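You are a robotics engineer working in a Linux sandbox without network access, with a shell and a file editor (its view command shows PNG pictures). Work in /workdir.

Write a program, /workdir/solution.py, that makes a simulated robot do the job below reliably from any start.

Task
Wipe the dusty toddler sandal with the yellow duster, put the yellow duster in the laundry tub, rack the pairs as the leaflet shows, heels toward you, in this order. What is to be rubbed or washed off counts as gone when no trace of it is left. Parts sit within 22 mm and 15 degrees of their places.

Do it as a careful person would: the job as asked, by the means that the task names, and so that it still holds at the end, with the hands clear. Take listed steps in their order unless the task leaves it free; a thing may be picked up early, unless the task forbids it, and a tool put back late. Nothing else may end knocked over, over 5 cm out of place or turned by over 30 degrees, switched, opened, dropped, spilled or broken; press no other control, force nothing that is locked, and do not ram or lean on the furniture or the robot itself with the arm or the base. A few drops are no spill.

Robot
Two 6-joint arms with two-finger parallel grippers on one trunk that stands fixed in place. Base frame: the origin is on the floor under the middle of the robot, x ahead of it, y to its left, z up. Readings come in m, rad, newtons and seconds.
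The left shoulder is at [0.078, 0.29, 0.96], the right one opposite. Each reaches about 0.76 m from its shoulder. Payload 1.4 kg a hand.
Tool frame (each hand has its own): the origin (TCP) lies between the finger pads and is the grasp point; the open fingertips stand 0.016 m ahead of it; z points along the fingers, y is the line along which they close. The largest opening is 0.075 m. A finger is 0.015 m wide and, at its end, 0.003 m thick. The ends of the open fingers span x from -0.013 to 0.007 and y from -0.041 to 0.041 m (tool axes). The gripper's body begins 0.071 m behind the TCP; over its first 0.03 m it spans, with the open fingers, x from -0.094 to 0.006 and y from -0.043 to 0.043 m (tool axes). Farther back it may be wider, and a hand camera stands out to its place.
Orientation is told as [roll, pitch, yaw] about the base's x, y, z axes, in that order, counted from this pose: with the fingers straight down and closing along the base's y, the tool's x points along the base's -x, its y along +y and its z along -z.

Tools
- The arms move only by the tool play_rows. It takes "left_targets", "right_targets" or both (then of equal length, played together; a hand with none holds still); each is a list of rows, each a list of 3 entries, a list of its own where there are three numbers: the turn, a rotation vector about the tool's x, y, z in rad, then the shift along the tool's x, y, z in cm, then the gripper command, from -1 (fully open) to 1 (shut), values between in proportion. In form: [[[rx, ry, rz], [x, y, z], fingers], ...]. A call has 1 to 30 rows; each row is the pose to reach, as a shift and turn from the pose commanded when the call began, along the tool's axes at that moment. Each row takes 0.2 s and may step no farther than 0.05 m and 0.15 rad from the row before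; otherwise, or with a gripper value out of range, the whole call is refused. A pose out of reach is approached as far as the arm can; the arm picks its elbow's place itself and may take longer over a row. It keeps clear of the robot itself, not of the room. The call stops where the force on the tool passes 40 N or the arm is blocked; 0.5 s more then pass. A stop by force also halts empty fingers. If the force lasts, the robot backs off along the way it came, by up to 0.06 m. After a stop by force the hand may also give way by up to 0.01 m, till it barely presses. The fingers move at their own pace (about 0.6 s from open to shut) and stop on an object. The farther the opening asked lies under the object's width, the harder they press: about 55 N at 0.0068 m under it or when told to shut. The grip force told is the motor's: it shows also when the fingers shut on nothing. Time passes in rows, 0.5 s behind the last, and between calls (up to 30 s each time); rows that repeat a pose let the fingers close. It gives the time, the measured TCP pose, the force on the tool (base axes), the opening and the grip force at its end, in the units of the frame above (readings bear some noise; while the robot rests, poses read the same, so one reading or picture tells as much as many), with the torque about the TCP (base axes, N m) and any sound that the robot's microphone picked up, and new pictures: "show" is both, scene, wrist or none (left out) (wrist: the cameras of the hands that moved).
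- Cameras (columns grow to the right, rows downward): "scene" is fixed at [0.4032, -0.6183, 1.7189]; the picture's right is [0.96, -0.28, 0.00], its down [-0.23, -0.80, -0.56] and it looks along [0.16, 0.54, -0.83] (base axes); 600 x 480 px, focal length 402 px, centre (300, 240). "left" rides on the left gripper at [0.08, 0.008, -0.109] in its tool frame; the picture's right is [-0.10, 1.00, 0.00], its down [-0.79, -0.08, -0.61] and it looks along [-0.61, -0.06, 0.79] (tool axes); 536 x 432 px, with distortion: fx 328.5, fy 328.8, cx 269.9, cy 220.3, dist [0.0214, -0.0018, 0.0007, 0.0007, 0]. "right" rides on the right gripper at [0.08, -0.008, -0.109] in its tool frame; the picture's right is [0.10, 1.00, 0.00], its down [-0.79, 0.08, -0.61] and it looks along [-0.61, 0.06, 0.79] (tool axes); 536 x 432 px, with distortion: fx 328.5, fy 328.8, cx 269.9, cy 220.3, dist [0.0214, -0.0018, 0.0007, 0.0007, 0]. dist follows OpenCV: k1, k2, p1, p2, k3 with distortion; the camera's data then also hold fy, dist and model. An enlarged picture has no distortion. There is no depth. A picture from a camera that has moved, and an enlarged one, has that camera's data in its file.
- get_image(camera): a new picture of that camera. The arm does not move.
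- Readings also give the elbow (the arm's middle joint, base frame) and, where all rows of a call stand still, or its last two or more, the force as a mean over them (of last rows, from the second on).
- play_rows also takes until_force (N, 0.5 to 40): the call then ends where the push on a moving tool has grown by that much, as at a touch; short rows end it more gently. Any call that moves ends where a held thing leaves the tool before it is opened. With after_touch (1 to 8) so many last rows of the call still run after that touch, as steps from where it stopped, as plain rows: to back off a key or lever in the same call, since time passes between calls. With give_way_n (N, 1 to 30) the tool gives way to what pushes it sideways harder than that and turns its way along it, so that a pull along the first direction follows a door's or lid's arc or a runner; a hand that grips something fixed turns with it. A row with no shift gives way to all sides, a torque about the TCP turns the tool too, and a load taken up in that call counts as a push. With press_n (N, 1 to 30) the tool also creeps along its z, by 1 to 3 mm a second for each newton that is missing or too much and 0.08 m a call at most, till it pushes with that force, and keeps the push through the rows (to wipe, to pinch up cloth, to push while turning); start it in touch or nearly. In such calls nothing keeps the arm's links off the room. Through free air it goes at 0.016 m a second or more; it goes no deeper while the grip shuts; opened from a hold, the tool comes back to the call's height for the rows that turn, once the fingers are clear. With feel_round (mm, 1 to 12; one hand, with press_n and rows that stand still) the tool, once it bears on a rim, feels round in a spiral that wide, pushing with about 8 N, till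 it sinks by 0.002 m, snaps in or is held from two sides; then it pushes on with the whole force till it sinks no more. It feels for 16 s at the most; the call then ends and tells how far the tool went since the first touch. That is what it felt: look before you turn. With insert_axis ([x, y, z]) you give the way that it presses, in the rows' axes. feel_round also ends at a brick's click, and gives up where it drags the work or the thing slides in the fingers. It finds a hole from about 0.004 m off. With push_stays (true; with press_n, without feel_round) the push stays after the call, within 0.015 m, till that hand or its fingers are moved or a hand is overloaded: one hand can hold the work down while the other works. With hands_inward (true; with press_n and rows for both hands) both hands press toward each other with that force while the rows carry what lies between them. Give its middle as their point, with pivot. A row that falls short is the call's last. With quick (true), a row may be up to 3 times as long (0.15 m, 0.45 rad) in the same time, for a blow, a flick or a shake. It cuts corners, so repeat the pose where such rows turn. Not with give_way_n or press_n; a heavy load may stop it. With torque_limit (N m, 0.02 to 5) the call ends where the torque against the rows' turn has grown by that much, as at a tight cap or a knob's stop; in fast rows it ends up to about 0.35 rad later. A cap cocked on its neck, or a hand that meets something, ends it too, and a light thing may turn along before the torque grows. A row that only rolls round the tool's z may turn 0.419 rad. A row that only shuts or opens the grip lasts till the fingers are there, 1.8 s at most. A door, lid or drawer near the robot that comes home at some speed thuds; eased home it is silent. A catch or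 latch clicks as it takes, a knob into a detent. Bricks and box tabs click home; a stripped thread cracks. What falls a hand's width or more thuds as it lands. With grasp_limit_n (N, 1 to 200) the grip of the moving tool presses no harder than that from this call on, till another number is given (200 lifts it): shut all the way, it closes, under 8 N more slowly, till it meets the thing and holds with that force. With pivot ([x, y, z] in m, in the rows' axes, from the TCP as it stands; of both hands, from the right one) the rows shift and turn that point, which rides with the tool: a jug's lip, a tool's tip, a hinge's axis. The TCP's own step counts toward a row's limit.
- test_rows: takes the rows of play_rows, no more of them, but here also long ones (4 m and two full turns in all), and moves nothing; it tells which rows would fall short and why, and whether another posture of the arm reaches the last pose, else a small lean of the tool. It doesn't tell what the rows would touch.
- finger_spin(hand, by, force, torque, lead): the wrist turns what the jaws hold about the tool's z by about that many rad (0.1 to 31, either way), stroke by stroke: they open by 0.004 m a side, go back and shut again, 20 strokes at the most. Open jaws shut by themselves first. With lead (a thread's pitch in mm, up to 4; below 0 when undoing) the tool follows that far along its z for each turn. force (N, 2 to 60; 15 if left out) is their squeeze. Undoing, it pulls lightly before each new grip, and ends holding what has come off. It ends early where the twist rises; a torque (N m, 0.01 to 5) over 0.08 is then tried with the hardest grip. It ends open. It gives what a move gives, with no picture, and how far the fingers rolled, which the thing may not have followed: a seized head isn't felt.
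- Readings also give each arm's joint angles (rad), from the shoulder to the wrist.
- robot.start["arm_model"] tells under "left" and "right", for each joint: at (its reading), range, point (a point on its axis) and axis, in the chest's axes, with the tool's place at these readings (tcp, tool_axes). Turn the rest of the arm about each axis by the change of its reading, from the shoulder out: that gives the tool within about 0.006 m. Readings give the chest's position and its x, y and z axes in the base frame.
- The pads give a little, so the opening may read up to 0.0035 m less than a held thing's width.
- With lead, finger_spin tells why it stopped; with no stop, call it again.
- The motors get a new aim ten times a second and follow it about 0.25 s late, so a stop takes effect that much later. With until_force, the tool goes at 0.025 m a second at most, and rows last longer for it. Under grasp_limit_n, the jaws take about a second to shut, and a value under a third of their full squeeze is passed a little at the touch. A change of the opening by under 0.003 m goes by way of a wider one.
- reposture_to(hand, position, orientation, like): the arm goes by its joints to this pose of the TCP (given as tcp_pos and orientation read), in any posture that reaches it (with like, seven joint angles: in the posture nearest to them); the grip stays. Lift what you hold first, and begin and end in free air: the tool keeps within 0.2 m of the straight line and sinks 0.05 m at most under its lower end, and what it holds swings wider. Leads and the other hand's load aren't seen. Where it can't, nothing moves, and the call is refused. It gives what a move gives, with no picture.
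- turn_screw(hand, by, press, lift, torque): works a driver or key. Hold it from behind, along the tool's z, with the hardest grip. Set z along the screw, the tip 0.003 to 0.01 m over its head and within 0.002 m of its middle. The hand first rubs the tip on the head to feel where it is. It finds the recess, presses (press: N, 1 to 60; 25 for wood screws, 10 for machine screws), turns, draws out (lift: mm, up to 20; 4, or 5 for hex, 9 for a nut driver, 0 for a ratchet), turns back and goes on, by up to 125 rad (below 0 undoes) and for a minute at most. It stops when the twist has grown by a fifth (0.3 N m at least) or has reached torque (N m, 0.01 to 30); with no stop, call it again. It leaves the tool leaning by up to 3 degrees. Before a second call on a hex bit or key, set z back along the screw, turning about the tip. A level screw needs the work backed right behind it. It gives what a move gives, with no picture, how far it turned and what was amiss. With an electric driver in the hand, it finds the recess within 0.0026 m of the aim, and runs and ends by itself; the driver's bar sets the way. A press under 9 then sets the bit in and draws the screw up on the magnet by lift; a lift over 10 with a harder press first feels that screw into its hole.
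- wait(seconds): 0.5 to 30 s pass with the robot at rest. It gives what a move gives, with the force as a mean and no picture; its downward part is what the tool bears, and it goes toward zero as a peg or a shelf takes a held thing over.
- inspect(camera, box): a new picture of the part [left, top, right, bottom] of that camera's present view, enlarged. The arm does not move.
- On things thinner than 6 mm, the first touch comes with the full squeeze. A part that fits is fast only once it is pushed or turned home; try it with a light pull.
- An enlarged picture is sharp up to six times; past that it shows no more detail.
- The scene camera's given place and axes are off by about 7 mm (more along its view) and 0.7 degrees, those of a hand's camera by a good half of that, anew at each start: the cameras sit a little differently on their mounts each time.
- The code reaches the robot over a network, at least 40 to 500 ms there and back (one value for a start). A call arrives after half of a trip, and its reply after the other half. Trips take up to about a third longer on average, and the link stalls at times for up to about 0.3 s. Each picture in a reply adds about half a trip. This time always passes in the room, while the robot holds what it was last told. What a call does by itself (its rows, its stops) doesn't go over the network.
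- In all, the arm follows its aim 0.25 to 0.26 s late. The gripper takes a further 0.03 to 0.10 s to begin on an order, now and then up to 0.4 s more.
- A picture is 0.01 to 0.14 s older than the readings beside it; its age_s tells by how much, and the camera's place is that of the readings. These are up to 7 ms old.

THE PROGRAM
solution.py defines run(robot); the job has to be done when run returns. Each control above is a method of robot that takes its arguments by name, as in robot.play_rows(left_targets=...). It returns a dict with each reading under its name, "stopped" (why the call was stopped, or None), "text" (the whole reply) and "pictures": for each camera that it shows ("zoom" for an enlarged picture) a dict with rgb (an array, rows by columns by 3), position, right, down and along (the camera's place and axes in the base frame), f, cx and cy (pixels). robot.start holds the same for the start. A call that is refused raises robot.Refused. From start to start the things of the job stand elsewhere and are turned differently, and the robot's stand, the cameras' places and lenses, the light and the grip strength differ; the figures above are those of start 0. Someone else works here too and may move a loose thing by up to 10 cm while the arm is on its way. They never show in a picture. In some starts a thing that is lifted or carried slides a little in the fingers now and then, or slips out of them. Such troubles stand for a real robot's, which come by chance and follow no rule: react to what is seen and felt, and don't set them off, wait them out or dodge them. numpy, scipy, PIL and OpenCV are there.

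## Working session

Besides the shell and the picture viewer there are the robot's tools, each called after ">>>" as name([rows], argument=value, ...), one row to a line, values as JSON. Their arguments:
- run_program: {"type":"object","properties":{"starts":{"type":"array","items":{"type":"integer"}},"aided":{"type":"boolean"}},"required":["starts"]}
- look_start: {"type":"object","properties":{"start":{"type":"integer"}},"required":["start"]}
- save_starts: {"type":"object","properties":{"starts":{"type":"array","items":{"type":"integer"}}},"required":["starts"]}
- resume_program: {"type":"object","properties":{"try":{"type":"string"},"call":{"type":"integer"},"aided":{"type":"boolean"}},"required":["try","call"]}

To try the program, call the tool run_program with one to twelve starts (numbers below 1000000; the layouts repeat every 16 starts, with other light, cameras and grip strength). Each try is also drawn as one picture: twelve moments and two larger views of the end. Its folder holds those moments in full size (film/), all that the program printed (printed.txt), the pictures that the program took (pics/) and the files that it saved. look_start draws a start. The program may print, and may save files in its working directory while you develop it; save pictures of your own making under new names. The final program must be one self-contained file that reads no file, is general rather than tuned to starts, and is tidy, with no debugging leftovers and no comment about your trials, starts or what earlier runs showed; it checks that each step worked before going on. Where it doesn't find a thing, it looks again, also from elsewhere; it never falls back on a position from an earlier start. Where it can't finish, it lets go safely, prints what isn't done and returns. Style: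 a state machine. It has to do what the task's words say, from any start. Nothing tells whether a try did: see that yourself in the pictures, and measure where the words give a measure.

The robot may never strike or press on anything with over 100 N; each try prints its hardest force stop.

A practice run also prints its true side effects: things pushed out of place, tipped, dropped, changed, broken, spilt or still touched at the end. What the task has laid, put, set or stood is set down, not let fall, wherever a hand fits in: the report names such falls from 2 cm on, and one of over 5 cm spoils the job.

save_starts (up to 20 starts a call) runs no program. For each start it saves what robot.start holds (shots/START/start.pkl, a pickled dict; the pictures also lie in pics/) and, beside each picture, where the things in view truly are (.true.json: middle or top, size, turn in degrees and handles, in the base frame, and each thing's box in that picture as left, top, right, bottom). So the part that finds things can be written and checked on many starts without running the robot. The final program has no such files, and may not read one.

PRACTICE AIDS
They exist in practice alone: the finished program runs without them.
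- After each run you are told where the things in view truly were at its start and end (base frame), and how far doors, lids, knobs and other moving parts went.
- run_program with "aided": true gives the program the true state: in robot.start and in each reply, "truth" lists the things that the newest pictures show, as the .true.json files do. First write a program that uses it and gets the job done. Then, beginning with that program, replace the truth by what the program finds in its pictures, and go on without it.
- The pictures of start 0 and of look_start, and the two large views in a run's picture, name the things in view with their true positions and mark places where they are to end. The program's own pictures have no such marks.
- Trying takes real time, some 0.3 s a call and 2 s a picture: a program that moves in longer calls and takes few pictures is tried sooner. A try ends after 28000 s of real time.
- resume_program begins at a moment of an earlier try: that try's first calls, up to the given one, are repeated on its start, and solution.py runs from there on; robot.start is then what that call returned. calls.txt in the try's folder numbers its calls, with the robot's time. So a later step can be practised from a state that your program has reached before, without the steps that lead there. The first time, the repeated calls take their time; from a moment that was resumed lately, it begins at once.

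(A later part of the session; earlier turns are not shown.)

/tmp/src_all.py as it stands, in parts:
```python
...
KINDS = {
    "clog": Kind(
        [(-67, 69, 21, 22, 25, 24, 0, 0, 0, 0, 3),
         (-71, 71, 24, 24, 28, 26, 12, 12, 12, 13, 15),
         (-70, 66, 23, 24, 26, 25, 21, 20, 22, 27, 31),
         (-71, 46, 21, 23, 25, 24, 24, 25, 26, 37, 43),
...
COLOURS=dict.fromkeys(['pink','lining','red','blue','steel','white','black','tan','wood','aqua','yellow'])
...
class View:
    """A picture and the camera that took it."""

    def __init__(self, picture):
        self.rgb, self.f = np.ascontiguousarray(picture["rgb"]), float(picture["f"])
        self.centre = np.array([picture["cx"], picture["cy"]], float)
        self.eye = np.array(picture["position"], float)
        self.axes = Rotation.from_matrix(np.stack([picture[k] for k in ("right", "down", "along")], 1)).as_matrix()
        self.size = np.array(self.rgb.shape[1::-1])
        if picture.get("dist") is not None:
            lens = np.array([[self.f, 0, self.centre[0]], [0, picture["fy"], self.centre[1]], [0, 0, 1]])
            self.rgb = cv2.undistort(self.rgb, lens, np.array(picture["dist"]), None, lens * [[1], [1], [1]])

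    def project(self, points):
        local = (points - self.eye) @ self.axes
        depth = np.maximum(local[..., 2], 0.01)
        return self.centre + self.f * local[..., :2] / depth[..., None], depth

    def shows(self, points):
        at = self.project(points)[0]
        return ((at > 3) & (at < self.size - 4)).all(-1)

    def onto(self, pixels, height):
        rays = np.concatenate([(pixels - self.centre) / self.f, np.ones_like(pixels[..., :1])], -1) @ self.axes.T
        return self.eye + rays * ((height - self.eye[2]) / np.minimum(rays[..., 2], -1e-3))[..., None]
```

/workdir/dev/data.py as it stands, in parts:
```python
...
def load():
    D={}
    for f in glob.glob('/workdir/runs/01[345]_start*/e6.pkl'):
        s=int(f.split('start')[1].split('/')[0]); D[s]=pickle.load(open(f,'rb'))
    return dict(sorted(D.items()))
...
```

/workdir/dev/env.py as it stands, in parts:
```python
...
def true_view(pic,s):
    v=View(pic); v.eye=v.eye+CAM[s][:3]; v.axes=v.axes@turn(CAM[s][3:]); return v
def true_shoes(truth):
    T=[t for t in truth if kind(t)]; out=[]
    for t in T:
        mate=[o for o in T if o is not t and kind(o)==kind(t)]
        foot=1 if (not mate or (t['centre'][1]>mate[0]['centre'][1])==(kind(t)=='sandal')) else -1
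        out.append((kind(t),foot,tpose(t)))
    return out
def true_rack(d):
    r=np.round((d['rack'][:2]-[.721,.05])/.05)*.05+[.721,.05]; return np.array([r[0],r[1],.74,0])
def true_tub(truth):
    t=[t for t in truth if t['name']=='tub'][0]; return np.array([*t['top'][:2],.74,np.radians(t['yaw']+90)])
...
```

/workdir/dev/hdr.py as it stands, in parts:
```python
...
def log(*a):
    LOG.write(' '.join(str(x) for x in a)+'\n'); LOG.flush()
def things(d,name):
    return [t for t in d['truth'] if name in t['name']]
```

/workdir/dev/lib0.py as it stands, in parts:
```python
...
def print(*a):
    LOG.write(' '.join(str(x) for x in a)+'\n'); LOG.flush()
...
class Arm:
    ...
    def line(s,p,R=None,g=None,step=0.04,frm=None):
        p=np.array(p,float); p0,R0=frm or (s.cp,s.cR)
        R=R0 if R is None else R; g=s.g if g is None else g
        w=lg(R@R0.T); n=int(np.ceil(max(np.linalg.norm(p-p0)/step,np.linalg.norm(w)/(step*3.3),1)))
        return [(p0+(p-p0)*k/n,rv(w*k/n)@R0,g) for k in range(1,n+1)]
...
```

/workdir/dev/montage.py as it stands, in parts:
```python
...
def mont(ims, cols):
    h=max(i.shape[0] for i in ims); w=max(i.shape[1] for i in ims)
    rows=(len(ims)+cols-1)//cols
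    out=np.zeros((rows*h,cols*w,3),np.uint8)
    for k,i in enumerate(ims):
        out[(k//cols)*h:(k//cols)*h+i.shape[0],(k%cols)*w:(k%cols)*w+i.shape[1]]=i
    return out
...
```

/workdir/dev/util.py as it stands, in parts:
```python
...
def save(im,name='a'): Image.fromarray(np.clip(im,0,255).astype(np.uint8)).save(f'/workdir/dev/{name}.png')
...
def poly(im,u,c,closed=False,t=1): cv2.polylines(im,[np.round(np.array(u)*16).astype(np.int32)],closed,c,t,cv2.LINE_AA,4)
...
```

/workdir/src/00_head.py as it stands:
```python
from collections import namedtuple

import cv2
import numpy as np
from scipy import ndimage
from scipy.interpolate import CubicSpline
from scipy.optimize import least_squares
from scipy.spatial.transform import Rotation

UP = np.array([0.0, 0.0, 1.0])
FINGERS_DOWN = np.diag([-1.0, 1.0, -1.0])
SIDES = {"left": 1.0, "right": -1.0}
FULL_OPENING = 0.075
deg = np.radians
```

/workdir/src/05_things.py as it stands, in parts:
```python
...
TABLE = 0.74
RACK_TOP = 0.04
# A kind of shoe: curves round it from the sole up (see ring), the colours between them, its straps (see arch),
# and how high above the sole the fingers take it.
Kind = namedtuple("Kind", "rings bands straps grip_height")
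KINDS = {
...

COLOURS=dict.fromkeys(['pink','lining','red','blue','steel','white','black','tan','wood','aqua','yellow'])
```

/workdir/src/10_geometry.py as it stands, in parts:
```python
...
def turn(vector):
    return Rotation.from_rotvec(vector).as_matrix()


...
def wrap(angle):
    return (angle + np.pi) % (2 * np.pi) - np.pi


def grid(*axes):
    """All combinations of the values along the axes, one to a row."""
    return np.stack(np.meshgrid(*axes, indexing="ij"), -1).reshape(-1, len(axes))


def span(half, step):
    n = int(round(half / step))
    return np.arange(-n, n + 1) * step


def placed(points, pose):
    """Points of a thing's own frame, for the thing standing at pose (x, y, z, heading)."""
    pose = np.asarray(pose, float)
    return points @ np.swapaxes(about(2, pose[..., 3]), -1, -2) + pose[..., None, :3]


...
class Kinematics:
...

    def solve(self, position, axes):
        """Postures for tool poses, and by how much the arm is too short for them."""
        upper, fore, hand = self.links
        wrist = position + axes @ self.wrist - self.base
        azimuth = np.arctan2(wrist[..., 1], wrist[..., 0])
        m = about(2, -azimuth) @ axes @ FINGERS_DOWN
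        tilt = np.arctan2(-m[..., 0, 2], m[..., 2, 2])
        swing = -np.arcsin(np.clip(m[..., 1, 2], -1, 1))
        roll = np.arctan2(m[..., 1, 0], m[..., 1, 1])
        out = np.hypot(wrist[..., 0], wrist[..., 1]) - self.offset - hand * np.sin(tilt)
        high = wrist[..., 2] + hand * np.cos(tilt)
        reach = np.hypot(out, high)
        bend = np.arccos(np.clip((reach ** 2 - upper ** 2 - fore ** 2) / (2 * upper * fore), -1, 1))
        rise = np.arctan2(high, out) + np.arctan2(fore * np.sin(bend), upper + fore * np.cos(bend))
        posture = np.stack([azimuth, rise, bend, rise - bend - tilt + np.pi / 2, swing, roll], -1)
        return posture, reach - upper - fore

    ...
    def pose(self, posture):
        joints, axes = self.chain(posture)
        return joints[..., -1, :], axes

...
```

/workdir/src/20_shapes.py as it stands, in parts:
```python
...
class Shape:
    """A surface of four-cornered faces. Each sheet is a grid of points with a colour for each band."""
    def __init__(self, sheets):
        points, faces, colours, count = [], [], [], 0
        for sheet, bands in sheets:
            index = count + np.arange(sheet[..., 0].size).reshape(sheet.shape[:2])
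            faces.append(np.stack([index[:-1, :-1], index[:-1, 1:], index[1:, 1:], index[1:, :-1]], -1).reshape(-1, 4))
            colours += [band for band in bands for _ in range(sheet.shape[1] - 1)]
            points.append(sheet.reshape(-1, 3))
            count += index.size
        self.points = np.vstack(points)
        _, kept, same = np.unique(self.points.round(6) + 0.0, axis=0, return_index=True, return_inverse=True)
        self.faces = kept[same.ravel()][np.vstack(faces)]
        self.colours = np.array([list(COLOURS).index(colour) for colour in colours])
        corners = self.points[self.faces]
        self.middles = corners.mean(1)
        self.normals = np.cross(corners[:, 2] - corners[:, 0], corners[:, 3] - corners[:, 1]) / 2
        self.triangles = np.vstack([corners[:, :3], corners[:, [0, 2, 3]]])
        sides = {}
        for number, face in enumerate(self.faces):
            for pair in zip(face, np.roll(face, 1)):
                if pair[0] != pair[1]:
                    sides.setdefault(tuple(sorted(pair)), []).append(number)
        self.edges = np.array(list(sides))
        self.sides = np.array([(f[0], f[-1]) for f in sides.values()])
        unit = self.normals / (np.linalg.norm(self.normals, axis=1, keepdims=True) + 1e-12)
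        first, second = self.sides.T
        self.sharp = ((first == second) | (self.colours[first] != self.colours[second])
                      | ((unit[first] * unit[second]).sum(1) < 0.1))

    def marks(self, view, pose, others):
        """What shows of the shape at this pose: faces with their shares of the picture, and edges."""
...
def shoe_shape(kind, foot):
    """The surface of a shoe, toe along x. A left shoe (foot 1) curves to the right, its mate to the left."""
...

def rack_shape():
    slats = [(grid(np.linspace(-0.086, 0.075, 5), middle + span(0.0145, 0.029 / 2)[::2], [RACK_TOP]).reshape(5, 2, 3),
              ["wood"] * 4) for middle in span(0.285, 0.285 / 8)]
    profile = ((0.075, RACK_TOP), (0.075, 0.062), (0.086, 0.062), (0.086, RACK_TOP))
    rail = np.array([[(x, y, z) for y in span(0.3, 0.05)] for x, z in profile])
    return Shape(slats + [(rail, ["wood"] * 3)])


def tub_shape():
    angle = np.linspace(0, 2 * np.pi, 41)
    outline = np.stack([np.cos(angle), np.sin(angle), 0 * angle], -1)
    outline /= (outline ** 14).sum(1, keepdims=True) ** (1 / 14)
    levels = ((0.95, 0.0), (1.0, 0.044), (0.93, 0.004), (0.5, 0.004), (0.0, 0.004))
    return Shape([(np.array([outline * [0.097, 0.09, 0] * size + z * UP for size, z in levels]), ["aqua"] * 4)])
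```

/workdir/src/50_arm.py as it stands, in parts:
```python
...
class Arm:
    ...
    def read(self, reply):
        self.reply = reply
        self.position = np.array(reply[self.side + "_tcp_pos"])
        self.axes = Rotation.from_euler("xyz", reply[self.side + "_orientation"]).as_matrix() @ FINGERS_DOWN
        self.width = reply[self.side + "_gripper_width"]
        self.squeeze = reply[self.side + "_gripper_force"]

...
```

View /workdir/dev/a.png

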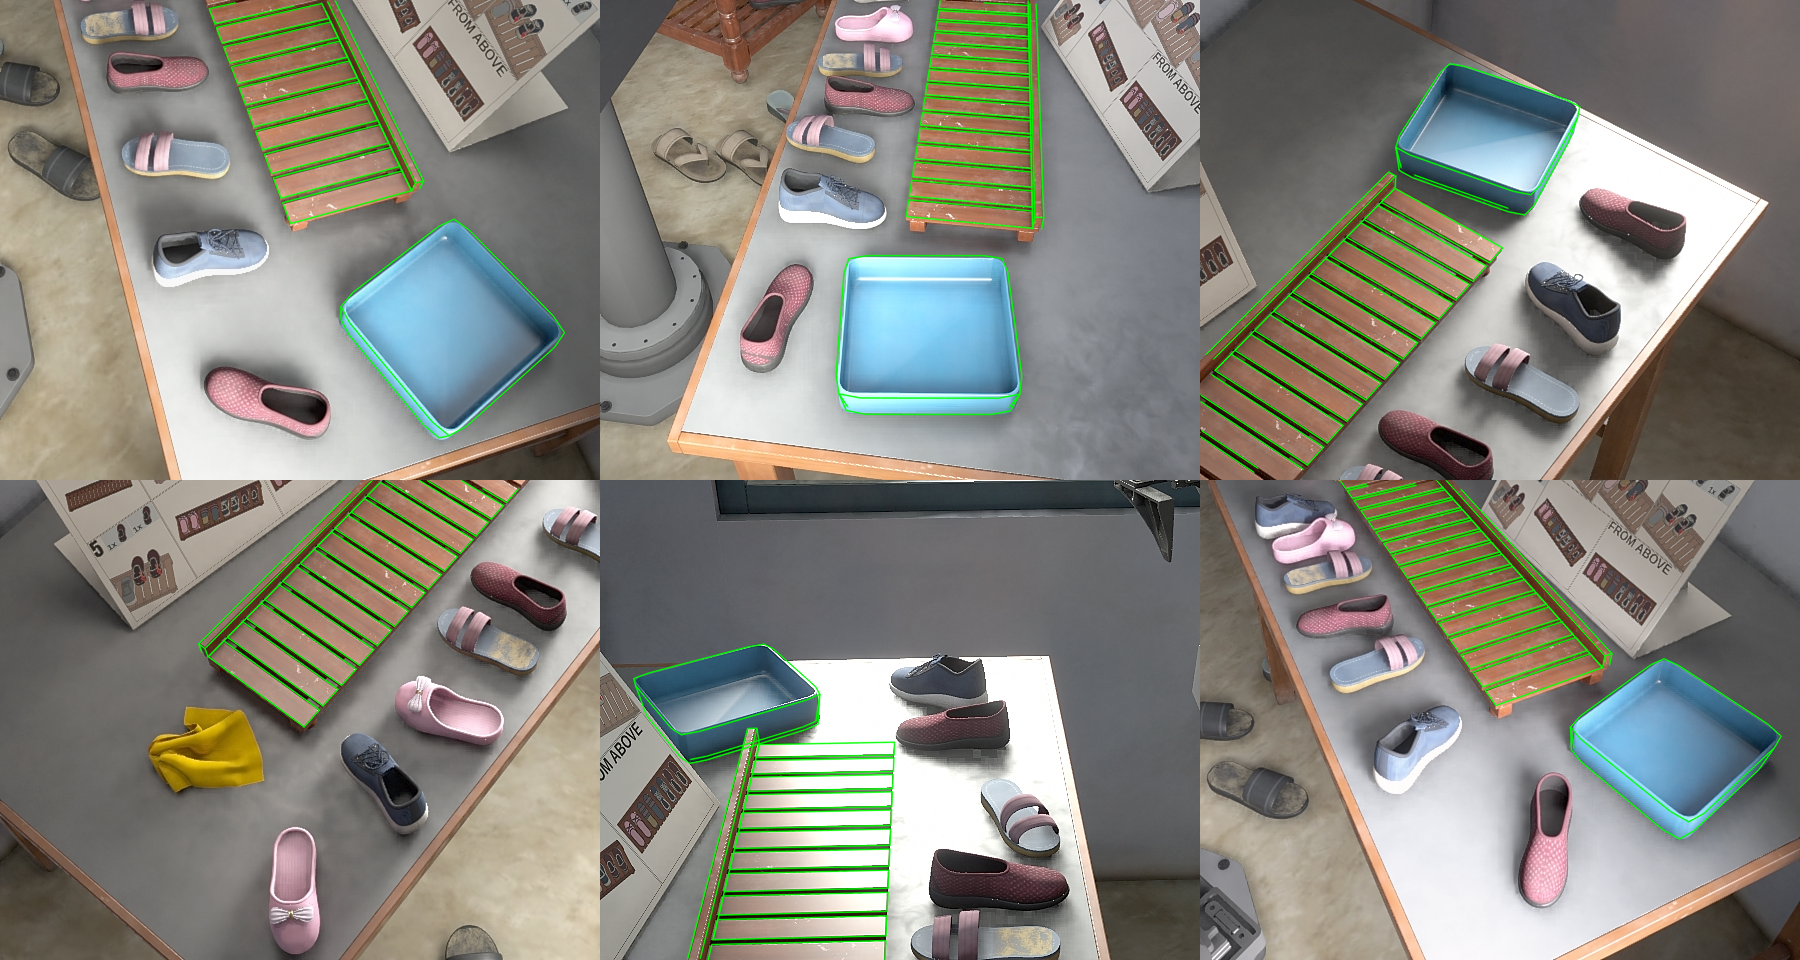

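```bash
cd /workdir && cat > dev/colours.py <<'EOF'
exec(open('/workdir/dev/env.py').read())
D=load(); SH={(k,f):shoe_shape(KINDS[k],f) for k in KINDS for f in (1,-1)}; R=rack_shape(); T=tub_shape(); names=list(COLOURS)
def feat(rgb):
    L=np.log(cv2.GaussianBlur(rgb.astype(np.float32),(0,0),1.0)+12); F=np.stack([L[...,0]-L[...,1],L[...,2]-L[...,1],L.mean(2)],-1)
    s=F[::4,::4].reshape(-1,3); g=s[(np.abs(s[:,:2]).max(1)<0.15)&(s[:,2]<5.5)]; F[...,:2]-=np.median(g[:,:2],0); return F
S={n:[] for n in names+['table','floor','dust']}; rng=np.random.default_rng(0)
for s,d in D.items():
    th=[(SH[k,f],p,k,f) for k,f,p in true_shoes(d['truth'])]+[(R,true_rack(d),0,0),(T,true_tub(d['truth']),0,0)]
    for pic in d['halves']+[c for t,c in d['shoes']]:
        v=true_view(pic,s); F=feat(v.rgb); mask=np.zeros(F.shape[:2],np.uint8)
        for i,(sh,p,k,f) in enumerate(th):
            cv2.fillConvexPoly(mask,cv2.convexHull(v.project(placed(sh.points,p))[0].astype(np.int32)),1)
            if not v.shows(p[:3]) and k: continue
            oth=np.vstack([placed(o[0].triangles,o[1]) for j,o in enumerate(th) if j!=i])
            fi,ar,E=sh.marks(v,p,oth)
            if not len(fi): continue
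            fi=rng.choice(fi,int(150*ar.sum()),p=ar/ar.sum()); w=rng.dirichlet([2]*4,len(fi)); P=(sh.points[sh.faces[fi]]*w[...,None]).sum(1)
            u=np.clip(v.project(placed(P,p))[0].round().astype(int),0,v.size-1); c=sh.colours[fi]
            for q,cc,pp in zip(F[u[:,1],u[:,0]],c,P):
                S['dust' if (k,f)==('sandal',1) and names[cc]=='steel' and pp[0]<0 else names[cc]].append(q)
        mask=cv2.dilate(mask,np.ones((7,7))); r=true_rack(d)
        for nm,P in (('table',r[:3]+rng.uniform([-.26,-.58,0],[-.09,.56,0],(300,3))),('floor',r[:3]+rng.uniform([-.45,-.6,0],[-.29,.6,0],(100,3))),('yellow',r[:3]+rng.uniform([-.02,.38,.015],[.02,.42,.015],(100,3)))):
            P=P[v.shows(P)]; u=v.project(P)[0].round().astype(int); u=u[mask[u[:,1],u[:,0]]==0]; S[nm]+=list(F[u[:,1],u[:,0]])
S={k:np.array(x) for k,x in S.items()}; pickle.dump(S,open('/workdir/dev/colours.pkl','wb'))
ims=[]
for k,x in S.items():
    print(k,len(x),np.percentile(x,[5,50,95],axis=0).T.round(2).tolist())
    h=np.histogram2d(x[:,1],x[:,0],bins=120,range=[[-2.4,1.2],[-1.5,1.5]])[0][::-1]; h2=np.histogram2d(x[:,2],x[:,0],bins=120,range=[[2.4,5.7],[-1.5,1.5]])[0][::-1]
    im=np.vstack([np.sqrt(h/h.max()),np.sqrt(h2/h2.max())])*255; im=cv2.resize(np.dstack([im]*3).astype(np.uint8),None,fx=2,fy=2,interpolation=0)
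    poly(im,[(120,0),(120,480)],(0,90,0)); poly(im,[(0,80),(240,80)],(0,90,0)); poly(im,[(0,240),(240,240)],(90,0,0)); cv2.putText(im,k,(3,14),0,.5,(255,255,0)); ims.append(im)
save(mont(ims,7))
EOF
time python3 dev/colours.py
```

```text
pink 13323 [[0.01, 0.24, 0.33], [0.0, 0.09, 0.19], [3.98, 5.09, 5.56]]
lining 5879 [[0.13, 0.29, 0.51], [0.07, 0.13, 0.22], [4.2, 5.03, 5.5]]
red 10257 [[0.15, 0.45, 0.58], [0.01, 0.09, 0.17], [3.32, 4.36, 5.2]]
blue 9370 [[-0.16, -0.1, -0.01], [0.06, 0.17, 0.26], [3.34, 4.14, 5.28]]
steel 6593 [[-0.14, -0.06, 0.18], [0.0, 0.08, 0.15], [3.93, 4.96, 5.38]]
white 2485 [[-0.02, 0.03, 0.12], [-0.07, -0.01, 0.05], [3.88, 4.65, 5.58]]
black 7700 [[-0.04, 0.03, 0.24], [-0.05, 0.01, 0.11], [2.62, 3.5, 4.61]]
tan 2812 [[0.05, 0.17, 0.29], [-0.46, -0.3, -0.08], [3.34, 4.0, 5.3]]
wood 3841 [[0.01, 0.38, 0.57], [-0.38, -0.19, -0.02], [4.22, 4.72, 5.56]]
aqua 2844 [[-0.69, -0.46, -0.1], [0.02, 0.22, 0.32], [3.86, 4.56, 5.44]]
yellow 1754 [[0.21, 0.27, 0.45], [-2.64, -2.18, -1.44], [3.77, 4.24, 4.68]]
table 7262 [[-0.02, -0.0, 0.03], [-0.04, -0.0, 0.03], [4.17, 4.82, 5.59]]
floor 2113 [[-0.02, 0.06, 0.39], [-0.29, -0.15, 0.04], [3.88, 4.54, 5.26]]
dust 3766 [[-0.1, 0.05, 0.1], [-0.24, -0.11, 0.12], [4.59, 5.1, 5.33]]
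real	0m10.756s
user	0m10.495s
sys	0m0.464s
```

View /workdir/dev/a.png

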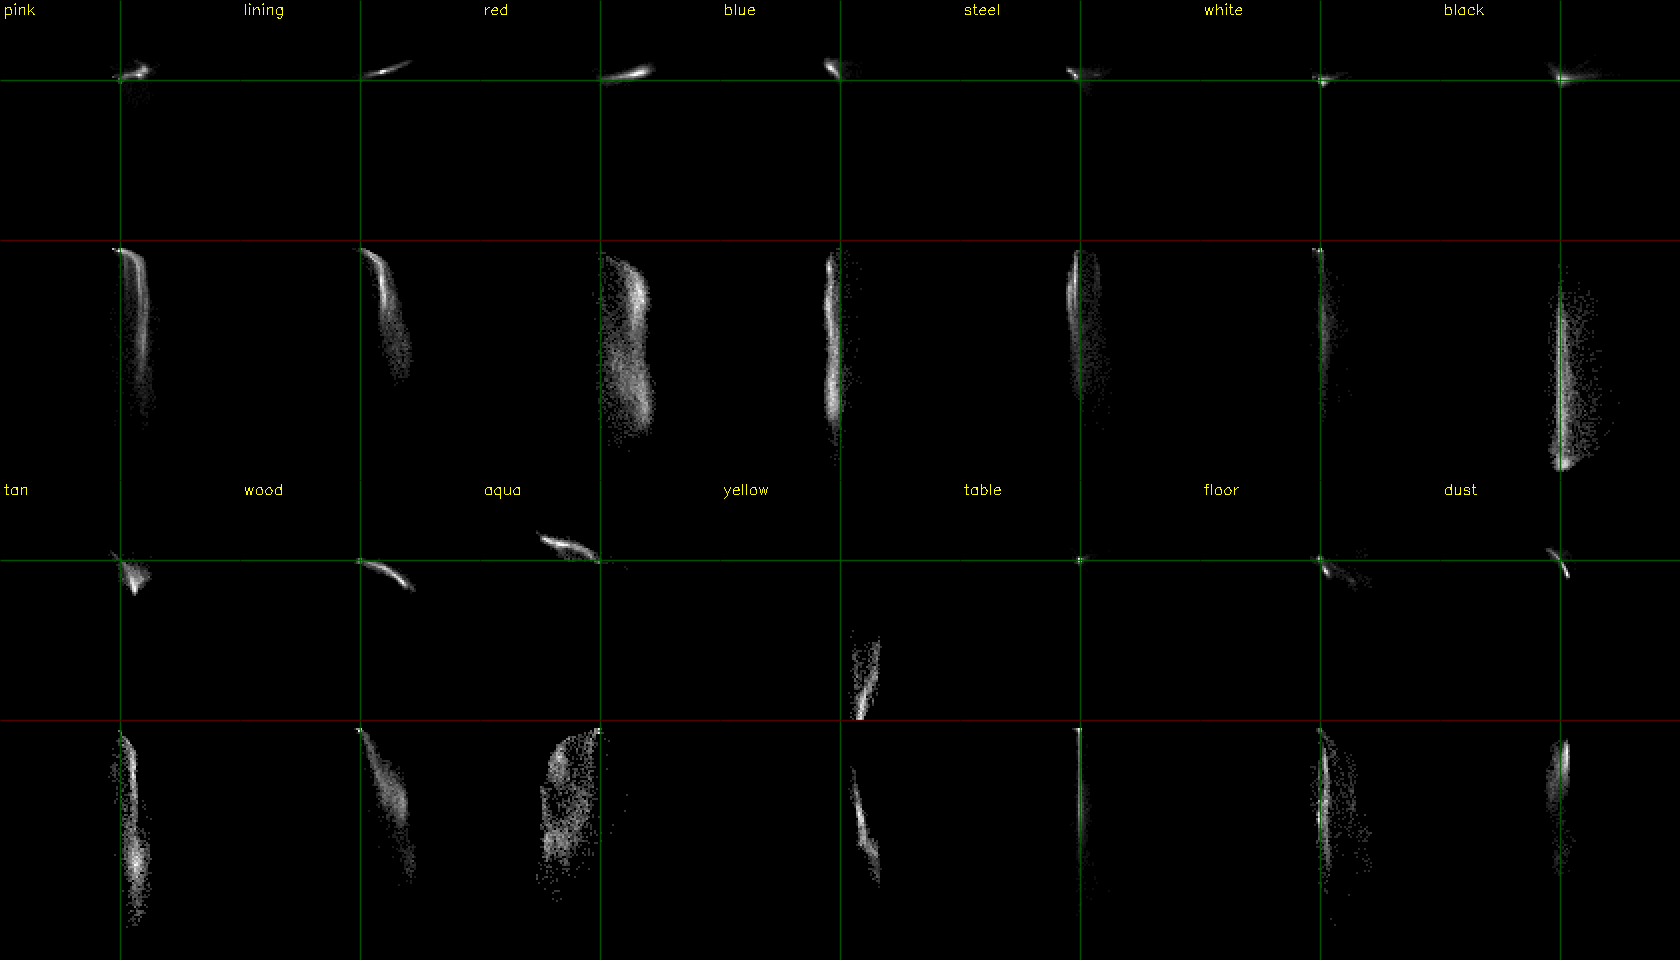

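```bash
cd /workdir && python3 - <<'EOF'
import pickle,numpy as np
S=pickle.load(open('dev/colours.pkl','rb'))
for k,x in S.items():
    m=np.median(x[:,:2],0); h=np.arctan2(m[1],m[0]); s=x[:,0]*np.cos(h)+x[:,1]*np.sin(h); c=-x[:,0]*np.sin(h)+x[:,1]*np.cos(h)
    sd=lambda v:(np.percentile(v,84)-np.percentile(v,16))/2
    print(k,round(np.degrees(h)),*np.round([np.median(s),sd(s),sd(c),np.median(x[:,2]),sd(x[:,2])],2))
s=open('src/05_things.py').read(); i=s.index('COLOURS=')
s=s[:i]+'''# Colours in logarithmic red-green and blue-green contrast and brightness:
# hue (degrees), saturation, its spread, spread across the hue, brightness, its spread.
COLOURS = {
    "pink": (22, 0.26, 0.09, 0.04, 5.0, 0.5), "lining": (24, 0.32, 0.11, 0.03, 5.0, 0.45),
    "red": (12, 0.47, 0.11, 0.04, 4.3, 0.7), "blue": (121, 0.20, 0.07, 0.03, 4.1, 0.7),
    "steel": (130, 0.13, 0.06, 0.025, 5.0, 0.4), "white": (-20, 0.03, 0.05, 0.035, 4.9, 0.6),
    "black": (20, 0.03, 0.07, 0.04, 3.3, 0.6), "tan": (-60, 0.33, 0.12, 0.07, 4.3, 0.8),
    "wood": (-27, 0.44, 0.18, 0.05, 4.7, 0.45), "aqua": (154, 0.5, 0.2, 0.06, 4.6, 0.6),
    "yellow": (-82, 2.0, 0.6, 0.12, 4.3, 0.5), "dust": (-65, 0.15, 0.1, 0.025, 5.1, 0.35),
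    "table": (0, 0.0, 0.025, 0.028, 4.8, 0.6),
}


'''
open('src/05_things.py','w').write(s)
EOF
cat > src/30_vision.py <<'EOF'
# ---------------------------------------------------------------- reading pictures

class View:
    """A picture and the camera that took it."""

    def __init__(self, picture):
        rgb, self.f = np.ascontiguousarray(picture["rgb"]), float(picture["f"])
        self.centre = np.array([picture["cx"], picture["cy"]], float)
        self.eye = np.array(picture["position"], float)
        self.axes = Rotation.from_matrix(np.stack([picture[k] for k in ("right", "down", "along")], 1)).as_matrix()
        self.size = np.array(rgb.shape[1::-1])
        if picture.get("dist") is not None:
            lens = np.array([[self.f, 0, self.centre[0]], [0, picture["fy"], self.centre[1]], [0, 0, 1]])
            rgb = cv2.undistort(rgb, lens, np.array(picture["dist"]))
        self.rgb, self.slopes = rgb, {}
        red, green, blue = np.moveaxis(np.log(cv2.GaussianBlur(rgb.astype(np.float32), (0, 0), 0.7) + 12), -1, 0)
        self.tones = np.stack([red - green, blue - green, (red + green + blue) / 3], -1)
        tones = self.tones[::4, ::4].reshape(-1, 3)
        grey = tones[(np.abs(tones[:, :2]).max(1) < 0.15) & (tones[:, 2] < 5.5)]
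        if len(grey) > 200:
            self.tones[..., :2] -= np.median(grey[:, :2], 0)

    def project(self, points):
        local = (points - self.eye) @ self.axes
        depth = np.maximum(local[..., 2], 0.01)
        return self.centre + self.f * local[..., :2] / depth[..., None], depth

    def shows(self, points):
        at = self.project(points)[0]
        return ((at > 3) & (at < self.size - 4)).all(-1)

    def onto(self, pixels, height):
        """Where the rays through these pixels meet a level plane."""
        rays = np.concatenate([(pixels - self.centre) / self.f, np.ones_like(pixels[..., :1])], -1) @ self.axes.T
        return self.eye + rays * ((height - self.eye[2]) / np.minimum(rays[..., 2], -1e-3))[..., None]

    def scale(self, point):
        return self.f / self.project(point)[1]

    def swayed(self, pivot, sway):
        """The same picture from a camera tipped by sway[:2] about the pivot and raised by sway[2]."""
        other, tip = copy.copy(self), turn([sway[0], sway[1], 0])
        other.eye, other.axes = pivot + tip @ (self.eye - pivot) + sway[2] * UP, tip @ self.axes
        return other

    @cached_property
    def likeness(self):
        """For each pixel and colour, how much it speaks for (up to 1) or against (down to -1) that colour."""
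        red, blue, light = np.moveaxis(self.tones, -1, 0)
        odds = []
        for hue, saturation, spread, across, brightness, bright_spread in COLOURS.values():
            c, s = float(np.cos(deg(hue))), float(np.sin(deg(hue)))
            off = (((c * red + s * blue - saturation) / spread) ** 2 + ((c * blue - s * red) / across) ** 2
                   + ((light - brightness) / bright_spread) ** 2)
            odds.append((1 + off / 6) ** -4.5 / (spread * across * bright_spread))
        odds = np.stack(odds, -1) + 0.01
        usual = 0.5 * odds[..., -1:] + 0.5 * odds.mean(-1, keepdims=True)
        return np.clip(np.log(odds / usual) / 2.5, -1, 1)

    def colour(self, points, colours):
        """The likeness of the pixels at these points to the colours with these numbers."""
        at = self.project(points)[0].round().astype(int)
        inside = np.clip(at, 0, self.size - 1)
        return self.likeness[inside[..., 1], inside[..., 0], colours] * (at == inside).all(-1)

    def edge(self, at, normals, blur):
        """How clearly (0 to 1) an edge with this normal runs through each pixel position."""
        level = max(0, int(round(2 * np.log2(blur / 0.7))))
        if level not in self.slopes:
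            blur = 0.7 * 2 ** (level / 2)
            tones = cv2.GaussianBlur(self.tones * np.float32([2.2, 2.2, 1.7]), (0, 0), blur * 0.8) * (blur / 8)
            dx, dy = cv2.Sobel(tones, -1, 1, 0), cv2.Sobel(tones, -1, 0, 1)
            self.slopes[level] = np.stack([(dx * dx).sum(2), (dx * dy).sum(2), (dy * dy).sum(2)], -1)
        xx, xy, yy = np.moveaxis(cv2.remap(self.slopes[level], at.astype(np.float32), None, cv2.INTER_LINEAR), -1, 0)
        across = xx * normals[:, 0] ** 2 + 2 * xy * normals[:, 0] * normals[:, 1] + yy * normals[:, 1] ** 2
        clear = np.maximum(np.sqrt(np.abs(across)) - np.sqrt(np.abs(xx + yy - across)), 0)
        return clear / (clear + 0.06)


NOTHING = np.zeros((0, 3, 3))
Fit = namedtuple("Fit", "pose sway colour edges share")


class Pattern:
    """What a shape at a pose shows in a view, behind the triangles of other things."""

    def __init__(self, view, shape, pose, others=NOTHING):
        faces, self.areas, edges = shape.marks(view, pose, others)
        self.view, self.middles, self.colours = view, shape.middles[faces], shape.colours[faces]
        ends = view.project(placed(shape.points, pose))[0][edges]
        run = ends[:, 1] - ends[:, 0]
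        self.lengths = np.linalg.norm(run, axis=1) + 1e-6
        self.normals = run[:, ::-1] * [-1, 1] / self.lengths[:, None]
        self.points = shape.points[edges].mean(1)
        self.scale = view.scale(pose[:3])
        self.usable = len(edges) > 12 and self.areas.sum() > 0.15

    def pixels(self, poses, view=None):
        return (view or self.view).project(placed(self.points, poses))[0]

    def match(self, poses, blur):
        """How well colours and edges (blurred by so many metres) agree with the picture, for each pose."""
        colour = self.view.colour(placed(self.middles, poses), self.colours) @ self.areas
        edges = self.view.edge(self.pixels(poses), self.normals, blur * self.scale) @ self.lengths
        return colour, edges / self.lengths.sum()


def search(view, shape, places, headings, others=NOTHING, blur=0.003):
    """Rough matches of a shape at every place (x, y, z) and heading: the poses and their scores."""
    found = [np.zeros((0, 5))]
    tiles = np.floor((places[:, :2] - places[:, :2].min(0, initial=9)) / (0.1 * np.linalg.norm(view.eye - TABLE * UP)))
    for tile in np.unique(tiles, axis=0):
        part = places[(tiles == tile).all(1)]
        for heading in headings:
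            pattern = Pattern(view, shape, np.r_[part.mean(0), heading], others)
            if pattern.usable:
                poses = np.c_[part, np.full(len(part), heading)]
                colour, edges = pattern.match(poses, blur)
                found.append(np.c_[poses, colour + 2 * edges])
    found = np.vstack(found)
    return found[:, :4], found[:, 4]


def peaks(poses, scores, count, apart=0.03):
    """The best poses, no two of them alike."""
    best = []
    while len(best) < count and len(poses):
        best.append(poses[scores.argmax()])
        unlike = (np.linalg.norm(poses[:, :3] - best[-1][:3], axis=1) > apart) | (np.cos(poses[:, 3] - best[-1][3]) < 0.7)
        poses, scores = poses[unlike], scores[unlike]
    return best


def refine(view, shape, pose, others=NOTHING, pivot=None, reaches=(7, 5, 4, 3, 2, 2, 1.5)):
    """Pull a shape's edges onto the picture's, looking so many mm far in turn.

    With a pivot (the TCP, for a hand's camera) the camera's slant and height are fitted too.
    """
    state = np.array([pose[0], pose[1], pose[3], 0, 0, 0])
    count = 3 if pivot is None else 6
    stiffness = np.array([50, 50, 3, 30, 30, 200.0])[:count] ** 2

    def unpack(state):
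        return np.array([state[0], state[1], pose[2], state[2]]), view if pivot is None else view.swayed(pivot, state[3:])

    view.likeness
    for reach in reaches:
        now, camera = unpack(state)
        pattern = Pattern(camera, shape, now, others)
        if not pattern.usable:
            return Fit(now, state[3:], -1.0, 0.0, 0.0)
        at, per_mm = pattern.pixels(now), pattern.scale / 1000
        steps = span(reach, reach / 12)
        clear = view.edge(at + (steps * per_mm)[:, None, None] * pattern.normals, pattern.normals, 0.25 * reach * per_mm)
        best = (clear * np.exp(-1.4 * (steps / reach) ** 2)[:, None]).argmax(0)
        weights = pattern.lengths / per_mm / 6 * clear[best, np.arange(len(best))] ** 2 / (1 + (3 * steps[best] / reach) ** 2)
        slopes = np.array([((pattern.pixels(*unpack(state + 1e-4 * unit)) - at) * pattern.normals).sum(1)
                           for unit in np.eye(6)[:count]]) / per_mm / 1e-4
        pull = (slopes * weights) @ steps[best] - stiffness * np.r_[0, 0, 0, state[3:]][:count]
        state[:count] += np.linalg.solve((slopes * weights) @ slopes.T + np.diag(stiffness), pull)
    now, camera = unpack(state)
    pattern = Pattern(camera, shape, now, others)
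    if not pattern.usable:
        return Fit(now, state[3:], -1.0, 0.0, 0.0)
    colour, edges = pattern.match(now[None], 0.0006)
    return Fit(now, state[3:], colour[0] / pattern.areas.sum(), edges[0], pattern.areas.sum())


def merit(fit):
    return fit.colour + 2 * fit.edges


EOF
sed -i '1s/.*/import copy\nfrom collections import namedtuple\nfrom functools import cached_property/' src/00_head.py
cat > /tmp/a.py <<'EOF'
exec(open('/workdir/dev/env.py').read())
import time
D=load(); SH={(k,f):shoe_shape(KINDS[k],f) for k in KINDS for f in (1,-1,0)}; R=rack_shape(); T=tub_shape(); names=list(COLOURS)
for s,d in D.items():
    t0=time.time(); v=View(d['scene']); out=[]
    for sh,col,truth,heads in ((R,'wood',true_rack(d),deg(span(12,3))),(T,'aqua',true_tub(d['truth']),deg(span(90,10)[1:]))):
        P=grid(np.arange(.4,.95,.008),np.arange(-.7,.7,.008),[TABLE])
        P=P[v.colour(P[:,None]+grid(span(.05,.025),span(.05,.025),[.03]),names.index(col)).mean(1)>0.3]
        po,sc=search(v,sh,P,heads,blur=.004); fits=[refine(v,sh,p) for p in peaks(po,sc,4,.02)]; fits.sort(key=merit,reverse=True)
        tv=true_view(d['scene'],s); exp=v.onto(tv.project(truth[:3])[0],TABLE)
        f=fits[0]; out.append(f"{col} err {np.round((f.pose[:2]-exp[:2])*1000)} {np.degrees(wrap(2*(f.pose[3]-truth[3]))/2):.1f} c{f.colour:.2f} e{f.edges:.2f} next {[round(merit(f)-merit(g),2) for g in fits[1:] if np.linalg.norm(g.pose[:2]-f.pose[:2])>.01][:1]}")
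    print(s,*out,round(time.time()-t0,1))
EOF
python3 /tmp/a.py
```

```text
pink 20 0.26 0.12 0.04 5.09 0.59
lining 24 0.32 0.1 0.02 5.03 0.39
red 11 0.46 0.13 0.03 4.36 0.72
blue 120 0.2 0.07 0.03 4.14 0.69
steel 127 0.1 0.07 0.03 4.96 0.41
white -21 0.04 0.04 0.04 4.65 0.67
black 29 0.03 0.06 0.05 3.5 0.75
tan -60 0.36 0.11 0.07 4.0 0.72
wood -26 0.42 0.22 0.04 4.72 0.35
aqua 154 0.51 0.22 0.04 4.56 0.59
yellow -83 2.2 0.38 0.12 4.24 0.28
table -156 0.0 0.01 0.01 4.82 0.57
floor -66 0.16 0.12 0.03 4.54 0.44
dust -65 0.12 0.15 0.01 5.1 0.2
0 wood err [-0. -4.] 0.0 c1.00 e0.68 next [np.float64(0.04)] aqua err [-2.  4.] -0.1 c1.00 e0.69 next [np.float64(0.53)] 2.4
1 wood err [ 2. -5.] -0.2 c0.63 e0.74 next [np.float64(0.08)] aqua err [ 34. -68.] -89.3 c-0.36 e0.45 next [np.float64(0.16)] 1.4
2 wood err [ 1. -1.] 0.2 c1.00 e0.73 next [np.float64(0.24)] aqua err [2. 0.] -0.8 c0.98 e0.72 next [np.float64(0.59)] 2.0
3 wood err [ 4. -3.] 0.1 c1.00 e0.61 next [np.float64(0.06)] aqua err [-1.  3.] 0.8 c0.99 e0.71 next [np.float64(0.71)] 2.2
4 wood err [ 2. -3.] -0.1 c0.93 e0.82 next [np.float64(0.13)] aqua err [ 5. -2.] 2.5 c0.83 e0.74 next [np.float64(0.57)] 2.0
5 wood err [ 3. -1.] 0.0 c1.00 e0.65 next [np.float64(0.14)] aqua err [-3. -0.] 2.0 c0.95 e0.69 next [np.float64(0.67)] 2.4
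6 wood err [ 4. -2.] 0.1 c0.95 e0.74 next [np.float64(0.15)] aqua err [ 3. -2.] -2.1 c0.88 e0.71 next [np.float64(0.48)] 2.1
7 wood err [-1.  3.] -0.1 c1.00 e0.58 next [np.float64(0.02)] aqua err [-0. -2.] 3.2 c0.99 e0.67 next [np.float64(0.42)] 2.3
8 wood err [ 2. -2.] 0.1 c1.00 e0.74 next [np.float64(0.1)] aqua err [ 2. -3.] -0.9 c0.98 e0.74 next [np.float64(0.72)] 1.9
9 wood err [-2.  0.] 0.1 c1.00 e0.77 next [np.float64(0.19)] aqua err [-3.  3.] 2.4 c0.99 e0.73 next [np.float64(0.46)] 2.2
10 wood err [ 0. -6.] -0.2 c0.62 e0.69 next [np.float64(0.05)] aqua err [  5. -30.] -2.8 c0.53 e0.37 next [np.float64(0.12)] 1.6
11 wood err [ 2. 33.] 0.1 c0.47 e0.78 next [np.float64(0.1)] aqua err [ 2. -6.] -1.2 c0.78 e0.67 next [np.float64(0.44)] 1.8
12 wood err [ 1. 34.] 0.1 c0.51 e0.72 next [np.float64(0.05)] aqua err [  6. -28.] -4.0 c0.69 e0.44 next [np.float64(0.04)] 1.5
13 wood err [-0. -0.] -0.0 c0.99 e0.63 next [np.float64(0.07)] aqua err [-1. -2.] 3.6 c0.99 e0.67 next [np.float64(0.62)] 2.3
14 wood err [5. 2.] 0.1 c0.93 e0.72 next [np.float64(0.06)] aqua err [  9. -23.] -4.2 c0.59 e0.45 next [np.float64(0.29)] 1.7
15 wood err [3. 2.] -0.3 c0.82 e0.74 next [np.float64(0.01)] aqua err [  5. -13.] 2.7 c0.61 e0.70 next [np.float64(0.24)] 1.8
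```

```bash
cd /workdir && python3 - <<'EOF'
s=open('src/20_shapes.py').read()
a=s.index("def rack_shape"); b=s.index("def tub_shape")
s=s[:a]+'''def rack_shape():
    def band(profile, colour):
        return np.array([[(x, y, z) for x in np.linspace(-0.086, 0.075, 5)] for y, z in profile]), [colour]

    sheets = [band([(y - 0.0145, RACK_TOP), (y + 0.0145, RACK_TOP)], "wood") for y in span(0.285, 0.285 / 8)]
    for end in (1, -1):
        sheets.append(band([(end * 0.2995, RACK_TOP), (end * 0.2995, 0.031)], "wood"))
        sheets.append(band([(end * 0.3, 0.0), (end * 0.33, 0.0)], "table"))
    rail = ((0.075, RACK_TOP), (0.075, 0.062), (0.086, 0.062), (0.086, RACK_TOP))
    return Shape(sheets + [(np.array([[(x, y, z) for y in span(0.3, 0.05)] for x, z in rail]), ["wood"] * 3)])


'''+s[b:]
s=s.replace("""        self.sharp = ((first == second) | (self.colours[first] != self.colours[second])
                      | ((unit[first] * unit[second]).sum(1) < 0.1))
""","""        self.sharp = ((first == second) | (self.colours[first] != self.colours[second])
                      | ((unit[first] * unit[second]).sum(1) < 0.1)) & (self.colours[first] != HUES["table"])
""").replace("list(COLOURS).index(colour)","HUES[colour]")
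open('src/20_shapes.py','w').write(s)
s=open('src/05_things.py').read()
s=s.replace('''4.8, 0.6),
}
''','''4.8, 0.6),
}
HUES = {name: number for number, name in enumerate(COLOURS)}
''')
s=s.replace('Kind = namedtuple("Kind", "rings bands straps grip_height")','Kind = namedtuple("Kind", "rings bands straps colour grip_height")').replace("# and how high","# its most telling colour, and how high")
for h,c in (('0.025','pink'),('0.016','pink'),('0.04','blue'),('0.03','red')): s=s.replace(f"], {h}),",f'], "{c}", {h}),')
open('src/05_things.py','w').write(s)
s=open('src/30_vision.py').read()
s=s.replace("        return np.clip(np.log(odds / usual) / 2.5, -1, 1)","        return np.clip(np.log(odds / usual) / 2.5, -1, 1) * np.where(self.rgb.min(2) > 240, 0.2, 1)[..., None]")
s=s.replace("def search(view",'''def near_colour(view, colour, low, high, height, radius, step=0.007):
    """Places at this height between two corners that have a patch of the colour within the radius."""
    xs, ys = np.arange(low[0], high[0], step), np.arange(low[1], high[1], step)
    places = grid(xs, ys, [height])
    patch = ndimage.uniform_filter(view.colour(places + 0.03 * UP, HUES[colour]).reshape(len(xs), -1), 3) > 0.35
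    if not patch.any():
        return places[:0]
    return places[(ndimage.distance_transform_edt(~patch).ravel() * step <= radius) & view.shows(places)]


def search(view''')
open('src/30_vision.py','w').write(s)
EOF
cat > /tmp/a.py <<'EOF'
exec(open('/workdir/dev/env.py').read())
import time
D=load(); SH={(k,f):shoe_shape(KINDS[k],f) for k in KINDS for f in (1,-1,0)}; R=rack_shape(); T=tub_shape(); names=list(COLOURS)
for s,d in D.items():
    t0=time.time(); v=View(d['scene']); out=[]
    for sh,col,truth,heads,rad in ((R,'wood',true_rack(d),deg(span(12,3)),0),(T,'aqua',true_tub(d['truth']),deg(span(90,10)[1:]),.07)):
        P=near_colour(v,col,(.4,-.7),(.95,.7),TABLE,rad+.01)
        po,sc=search(v,sh,P,heads,blur=.004); fits=[refine(v,sh,p) for p in peaks(po,sc,4,.02)]; fits.sort(key=merit,reverse=True)
        tv=true_view(d['scene'],s); exp=v.onto(tv.project(truth[:3])[0],TABLE)
        f=fits[0]; out.append(f"{col} err {np.round((f.pose[:2]-exp[:2])*1000)} {np.degrees(wrap(2*(f.pose[3]-truth[3]))/2):.1f} c{f.colour:.2f} e{f.edges:.2f} next {[round(float(merit(f)-merit(g)),2) for g in fits[1:] if np.linalg.norm(g.pose[:2]-f.pose[:2])>.01][:1]}")
        if col=='wood':
            H=[true_view(h,s) for h in d['halves']]; F=[[refine(h,R,truth+[0,k*.0356,0,0]) for h in H] for k in (-1,0,1)]
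            out.append(str(np.round([sum(merit(f)*f.share for f in ff)/sum(f.share for f in ff) for ff in F],2))+str(np.round((F[1][0].pose-truth)[:2]*1000)))
    print(s,*out,round(time.time()-t0,1))
EOF
python3 /tmp/a.py
cat > /tmp/b.py <<'EOF'
exec(open('/workdir/dev/env.py').read())
import time
D=load(); SH={(k,f):shoe_shape(KINDS[k],f) for k in KINDS for f in (1,-1,0)}
for s,d in D.items():
    t0=time.time(); H=[true_view(h,s) for h in d['halves']]; r=true_rack(d); TS=true_shoes(d['truth']); line=[]
    for k in KINDS:
        fits=[]
        for v,(y0,y1) in zip(H,((-.06,.65),(-.65,.06))):
            P=near_colour(v,KINDS[k].colour,r[:2]+[-.33,y0],r[:2]+[-.05,y1],TABLE,.035)
            po,sc=search(v,SH[k,0],P,deg(np.arange(0,360,15)))
            fits+=[refine(v,SH[k,0],p,reaches=(7,5,3,2)) for p in peaks(po,sc,8)]
        good=[[f for f in fits if np.linalg.norm(f.pose[:2]-p[:2])<.006 and abs(wrap(f.pose[3]-p[3]))<deg(6)] for kk,ft,p in TS if kk==k]
        bad=[f for f in fits if not any(f is g for gg in good for g in gg)]
        far=[f for f in bad if all(np.linalg.norm(f.pose[:2]-p[:2])>.05 for kk,ft,p in TS if kk==k)]
        line.append(k[:4]+' '+' '.join(f"{max(map(merit,g),default=0):.2f}" for g in good)+f" | {max(map(merit,bad),default=0):.2f} {max(map(merit,far),default=0):.2f}")
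    print(s,'   '.join(line),round(time.time()-t0,1),flush=True)
EOF
OMP_NUM_THREADS=1 python3 /tmp/b.py
```

```text
0 wood err [-3.  1.] -0.0 c0.95 e0.71 next [0.17] [2.28 2.55 2.37][ 0. -1.] aqua err [2. 3.] -0.0 c1.00 e0.69 next [0.34] 7.2
1 wood err [-0. -4.] -0.2 c0.65 e0.73 next [0.08] [2.19 2.35 2.24][ 1. -0.] aqua err [  9. -12.] -88.6 c0.68 e0.60 next [0.33] 4.9
2 wood err [-1.  1.] 0.0 c0.94 e0.69 next [0.17] [2.26 2.53 2.38][ 0. -1.] aqua err [-2. -2.] -0.6 c0.96 e0.74 next [0.65] 6.2
3 wood err [ 6. -1.] -0.1 c0.92 e0.60 next [0.15] [2.21 2.51 2.37][ 0. -1.] aqua err [2. 2.] 1.0 c1.00 e0.71 next [0.45] 6.0
4 wood err [ 3. -0.] -0.1 c0.90 e0.81 next [0.2] [2.46 2.64 2.36][1. 0.] aqua err [ 0. -3.] 2.2 c0.84 e0.75 next [0.47] 5.8
5 wood err [0. 1.] 0.1 c0.92 e0.66 next [0.1] [2.36 2.52 2.46][ 0. -1.] aqua err [-2.  2.] 2.4 c0.99 e0.67 next [0.96] 7.2
6 wood err [ 1. -4.] 0.1 c0.90 e0.74 next [0.21] [2.46 2.63 2.34][1. 0.] aqua err [-2. -6.] 88.4 c0.90 e0.71 next [0.41] 6.0
7 wood err [ 0. -2.] -0.0 c0.89 e0.62 next [0.11] [2.14 2.45 2.34][-0. -1.] aqua err [0. 2.] 3.3 c1.00 e0.69 next [0.57] 6.8
8 wood err [ 4. -2.] 0.0 c0.95 e0.75 next [0.18] [2.45 2.61 2.37][1. 0.] aqua err [ 0. -1.] -1.0 c0.98 e0.75 next [0.4] 5.5
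9 wood err [-1. -1.] 0.0 c0.95 e0.75 next [0.22] [2.3  2.57 2.4 ][0. 0.] aqua err [ 1. -0.] 1.5 c0.99 e0.76 next [0.49] 5.8
10 wood err [ 2. -5.] -0.1 c0.65 e0.68 next [0.11] [2.24 2.4  2.25][ 1. -0.] aqua err [-1. -8.] 86.6 c0.61 e0.63 next [0.3] 5.2
11 wood err [ 3. -5.] 0.2 c0.59 e0.77 next [0.11] [2.05 2.23 2.15][ 1. -0.] aqua err [-0. -1.] -1.1 c0.77 e0.68 next [0.24] 5.8
12 wood err [ 3. -2.] -0.2 c0.60 e0.75 next [0.15] [2.03 2.16 2.06][ 2. -0.] aqua err [  8. -17.] 5.1 c0.60 e0.60 next [0.23] 5.4
13 wood err [0. 2.] -0.0 c0.93 e0.63 next [0.12] [2.2  2.41 2.35][ 1. -1.] aqua err [ 2. -1.] 3.5 c1.00 e0.68 next [0.72] 7.1
14 wood err [ 4. -1.] 0.1 c0.89 e0.74 next [0.2] [2.46 2.63 2.35][ 2. -0.] aqua err [1. 3.] 3.8 c0.52 e0.76 next [0.25] 6.2
15 wood err [4. 1.] -0.2 c0.81 e0.75 next [0.15] [2.4  2.55 2.36][ 2. -0.] aqua err [ 7. -7.] 3.3 c0.63 e0.74 next [0.28] 6.5
0 clog 2.16 2.23 | 1.73 1.01   sand 1.41 1.96 | 0.77 0.77   trai 1.82 2.19 | 1.13 0.70   slip 2.15 2.06 | 1.09 0.64 12.3
1 clog 2.21 2.31 | 1.72 1.43   sand 1.57 2.17 | 0.99 0.99   trai 1.97 1.90 | 1.17 0.81   slip 1.44 2.54 | 1.59 0.81 10.9
2 clog 1.96 2.27 | 1.69 1.28   sand 1.37 1.98 | 0.87 0.87   trai 1.69 0.00 | 1.58 0.72   slip 1.43 2.06 | 1.12 0.72 11.6
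3 clog 2.00 2.37 | 1.55 1.46   sand 1.69 2.04 | 1.06 1.06   trai 1.79 1.99 | 1.12 0.94   slip 1.84 1.96 | 1.23 0.66 12.9
4 clog 2.30 2.40 | 1.85 0.89   sand 1.59 2.00 | 0.93 0.93   trai 2.25 2.28 | 1.39 0.69   slip 1.81 2.57 | 1.32 1.06 11.5
5 clog 2.20 2.37 | 1.54 0.90   sand 1.46 2.07 | 1.31 0.85   trai 1.68 2.03 | 1.32 0.55   slip 2.00 2.05 | 1.24 0.82 12.7
6 clog 2.14 2.32 | 1.76 0.63   sand 0.88 1.71 | 0.60 0.60   trai 1.92 2.07 | 0.93 0.53   slip 1.80 2.34 | 1.34 0.60 10.3
7 clog 2.10 2.26 | 1.62 1.26   sand 1.59 2.06 | 0.86 0.78   trai 1.60 1.94 | 1.14 0.80   slip 1.94 2.35 | 1.21 0.67 13.0
8 clog 2.17 2.46 | 1.87 0.83   sand 1.13 2.21 | 0.75 0.75   trai 2.20 2.04 | 0.93 0.52   slip 2.04 2.47 | 1.40 1.40 9.8
9 clog 2.15 2.33 | 2.08 1.03   sand 1.49 1.98 | 0.85 0.85   trai 1.92 2.08 | 1.14 0.81   slip 2.05 2.06 | 0.99 0.87 11.4
10 clog 2.15 2.25 | 1.60 0.73   sand 1.50 2.27 | 0.76 0.76   trai 1.89 2.28 | 1.14 0.60   slip 1.32 2.55 | 1.45 0.91 10.0
11 clog 2.10 2.37 | 1.72 1.13   sand 1.66 1.40 | 0.89 0.89   trai 1.66 2.31 | 1.18 0.00   slip 2.12 2.40 | 1.57 0.79 12.6
12 clog 1.87 2.29 | 1.55 1.46   sand 1.36 1.96 | 0.82 0.53   trai 0.00 2.06 | 1.79 0.94   slip 0.95 2.30 | 2.18 0.95 12.0
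13 clog 1.93 0.00 | 2.19 1.30   sand 1.47 2.09 | 0.81 0.81   trai 1.62 0.00 | 1.43 0.83   slip 2.05 1.90 | 1.07 0.78 13.8
14 clog 2.35 2.37 | 1.83 0.62   sand 1.24 1.83 | 0.65 0.65   trai 1.98 1.95 | 1.05 0.60   slip 1.60 2.53 | 1.64 0.94 12.0
15 clog 2.27 2.31 | 1.77 0.84   sand 1.38 2.16 | 0.83 0.83   trai 2.00 2.18 | 1.36 0.79   slip 0.00 2.47 | 1.48 0.58 11.1
```

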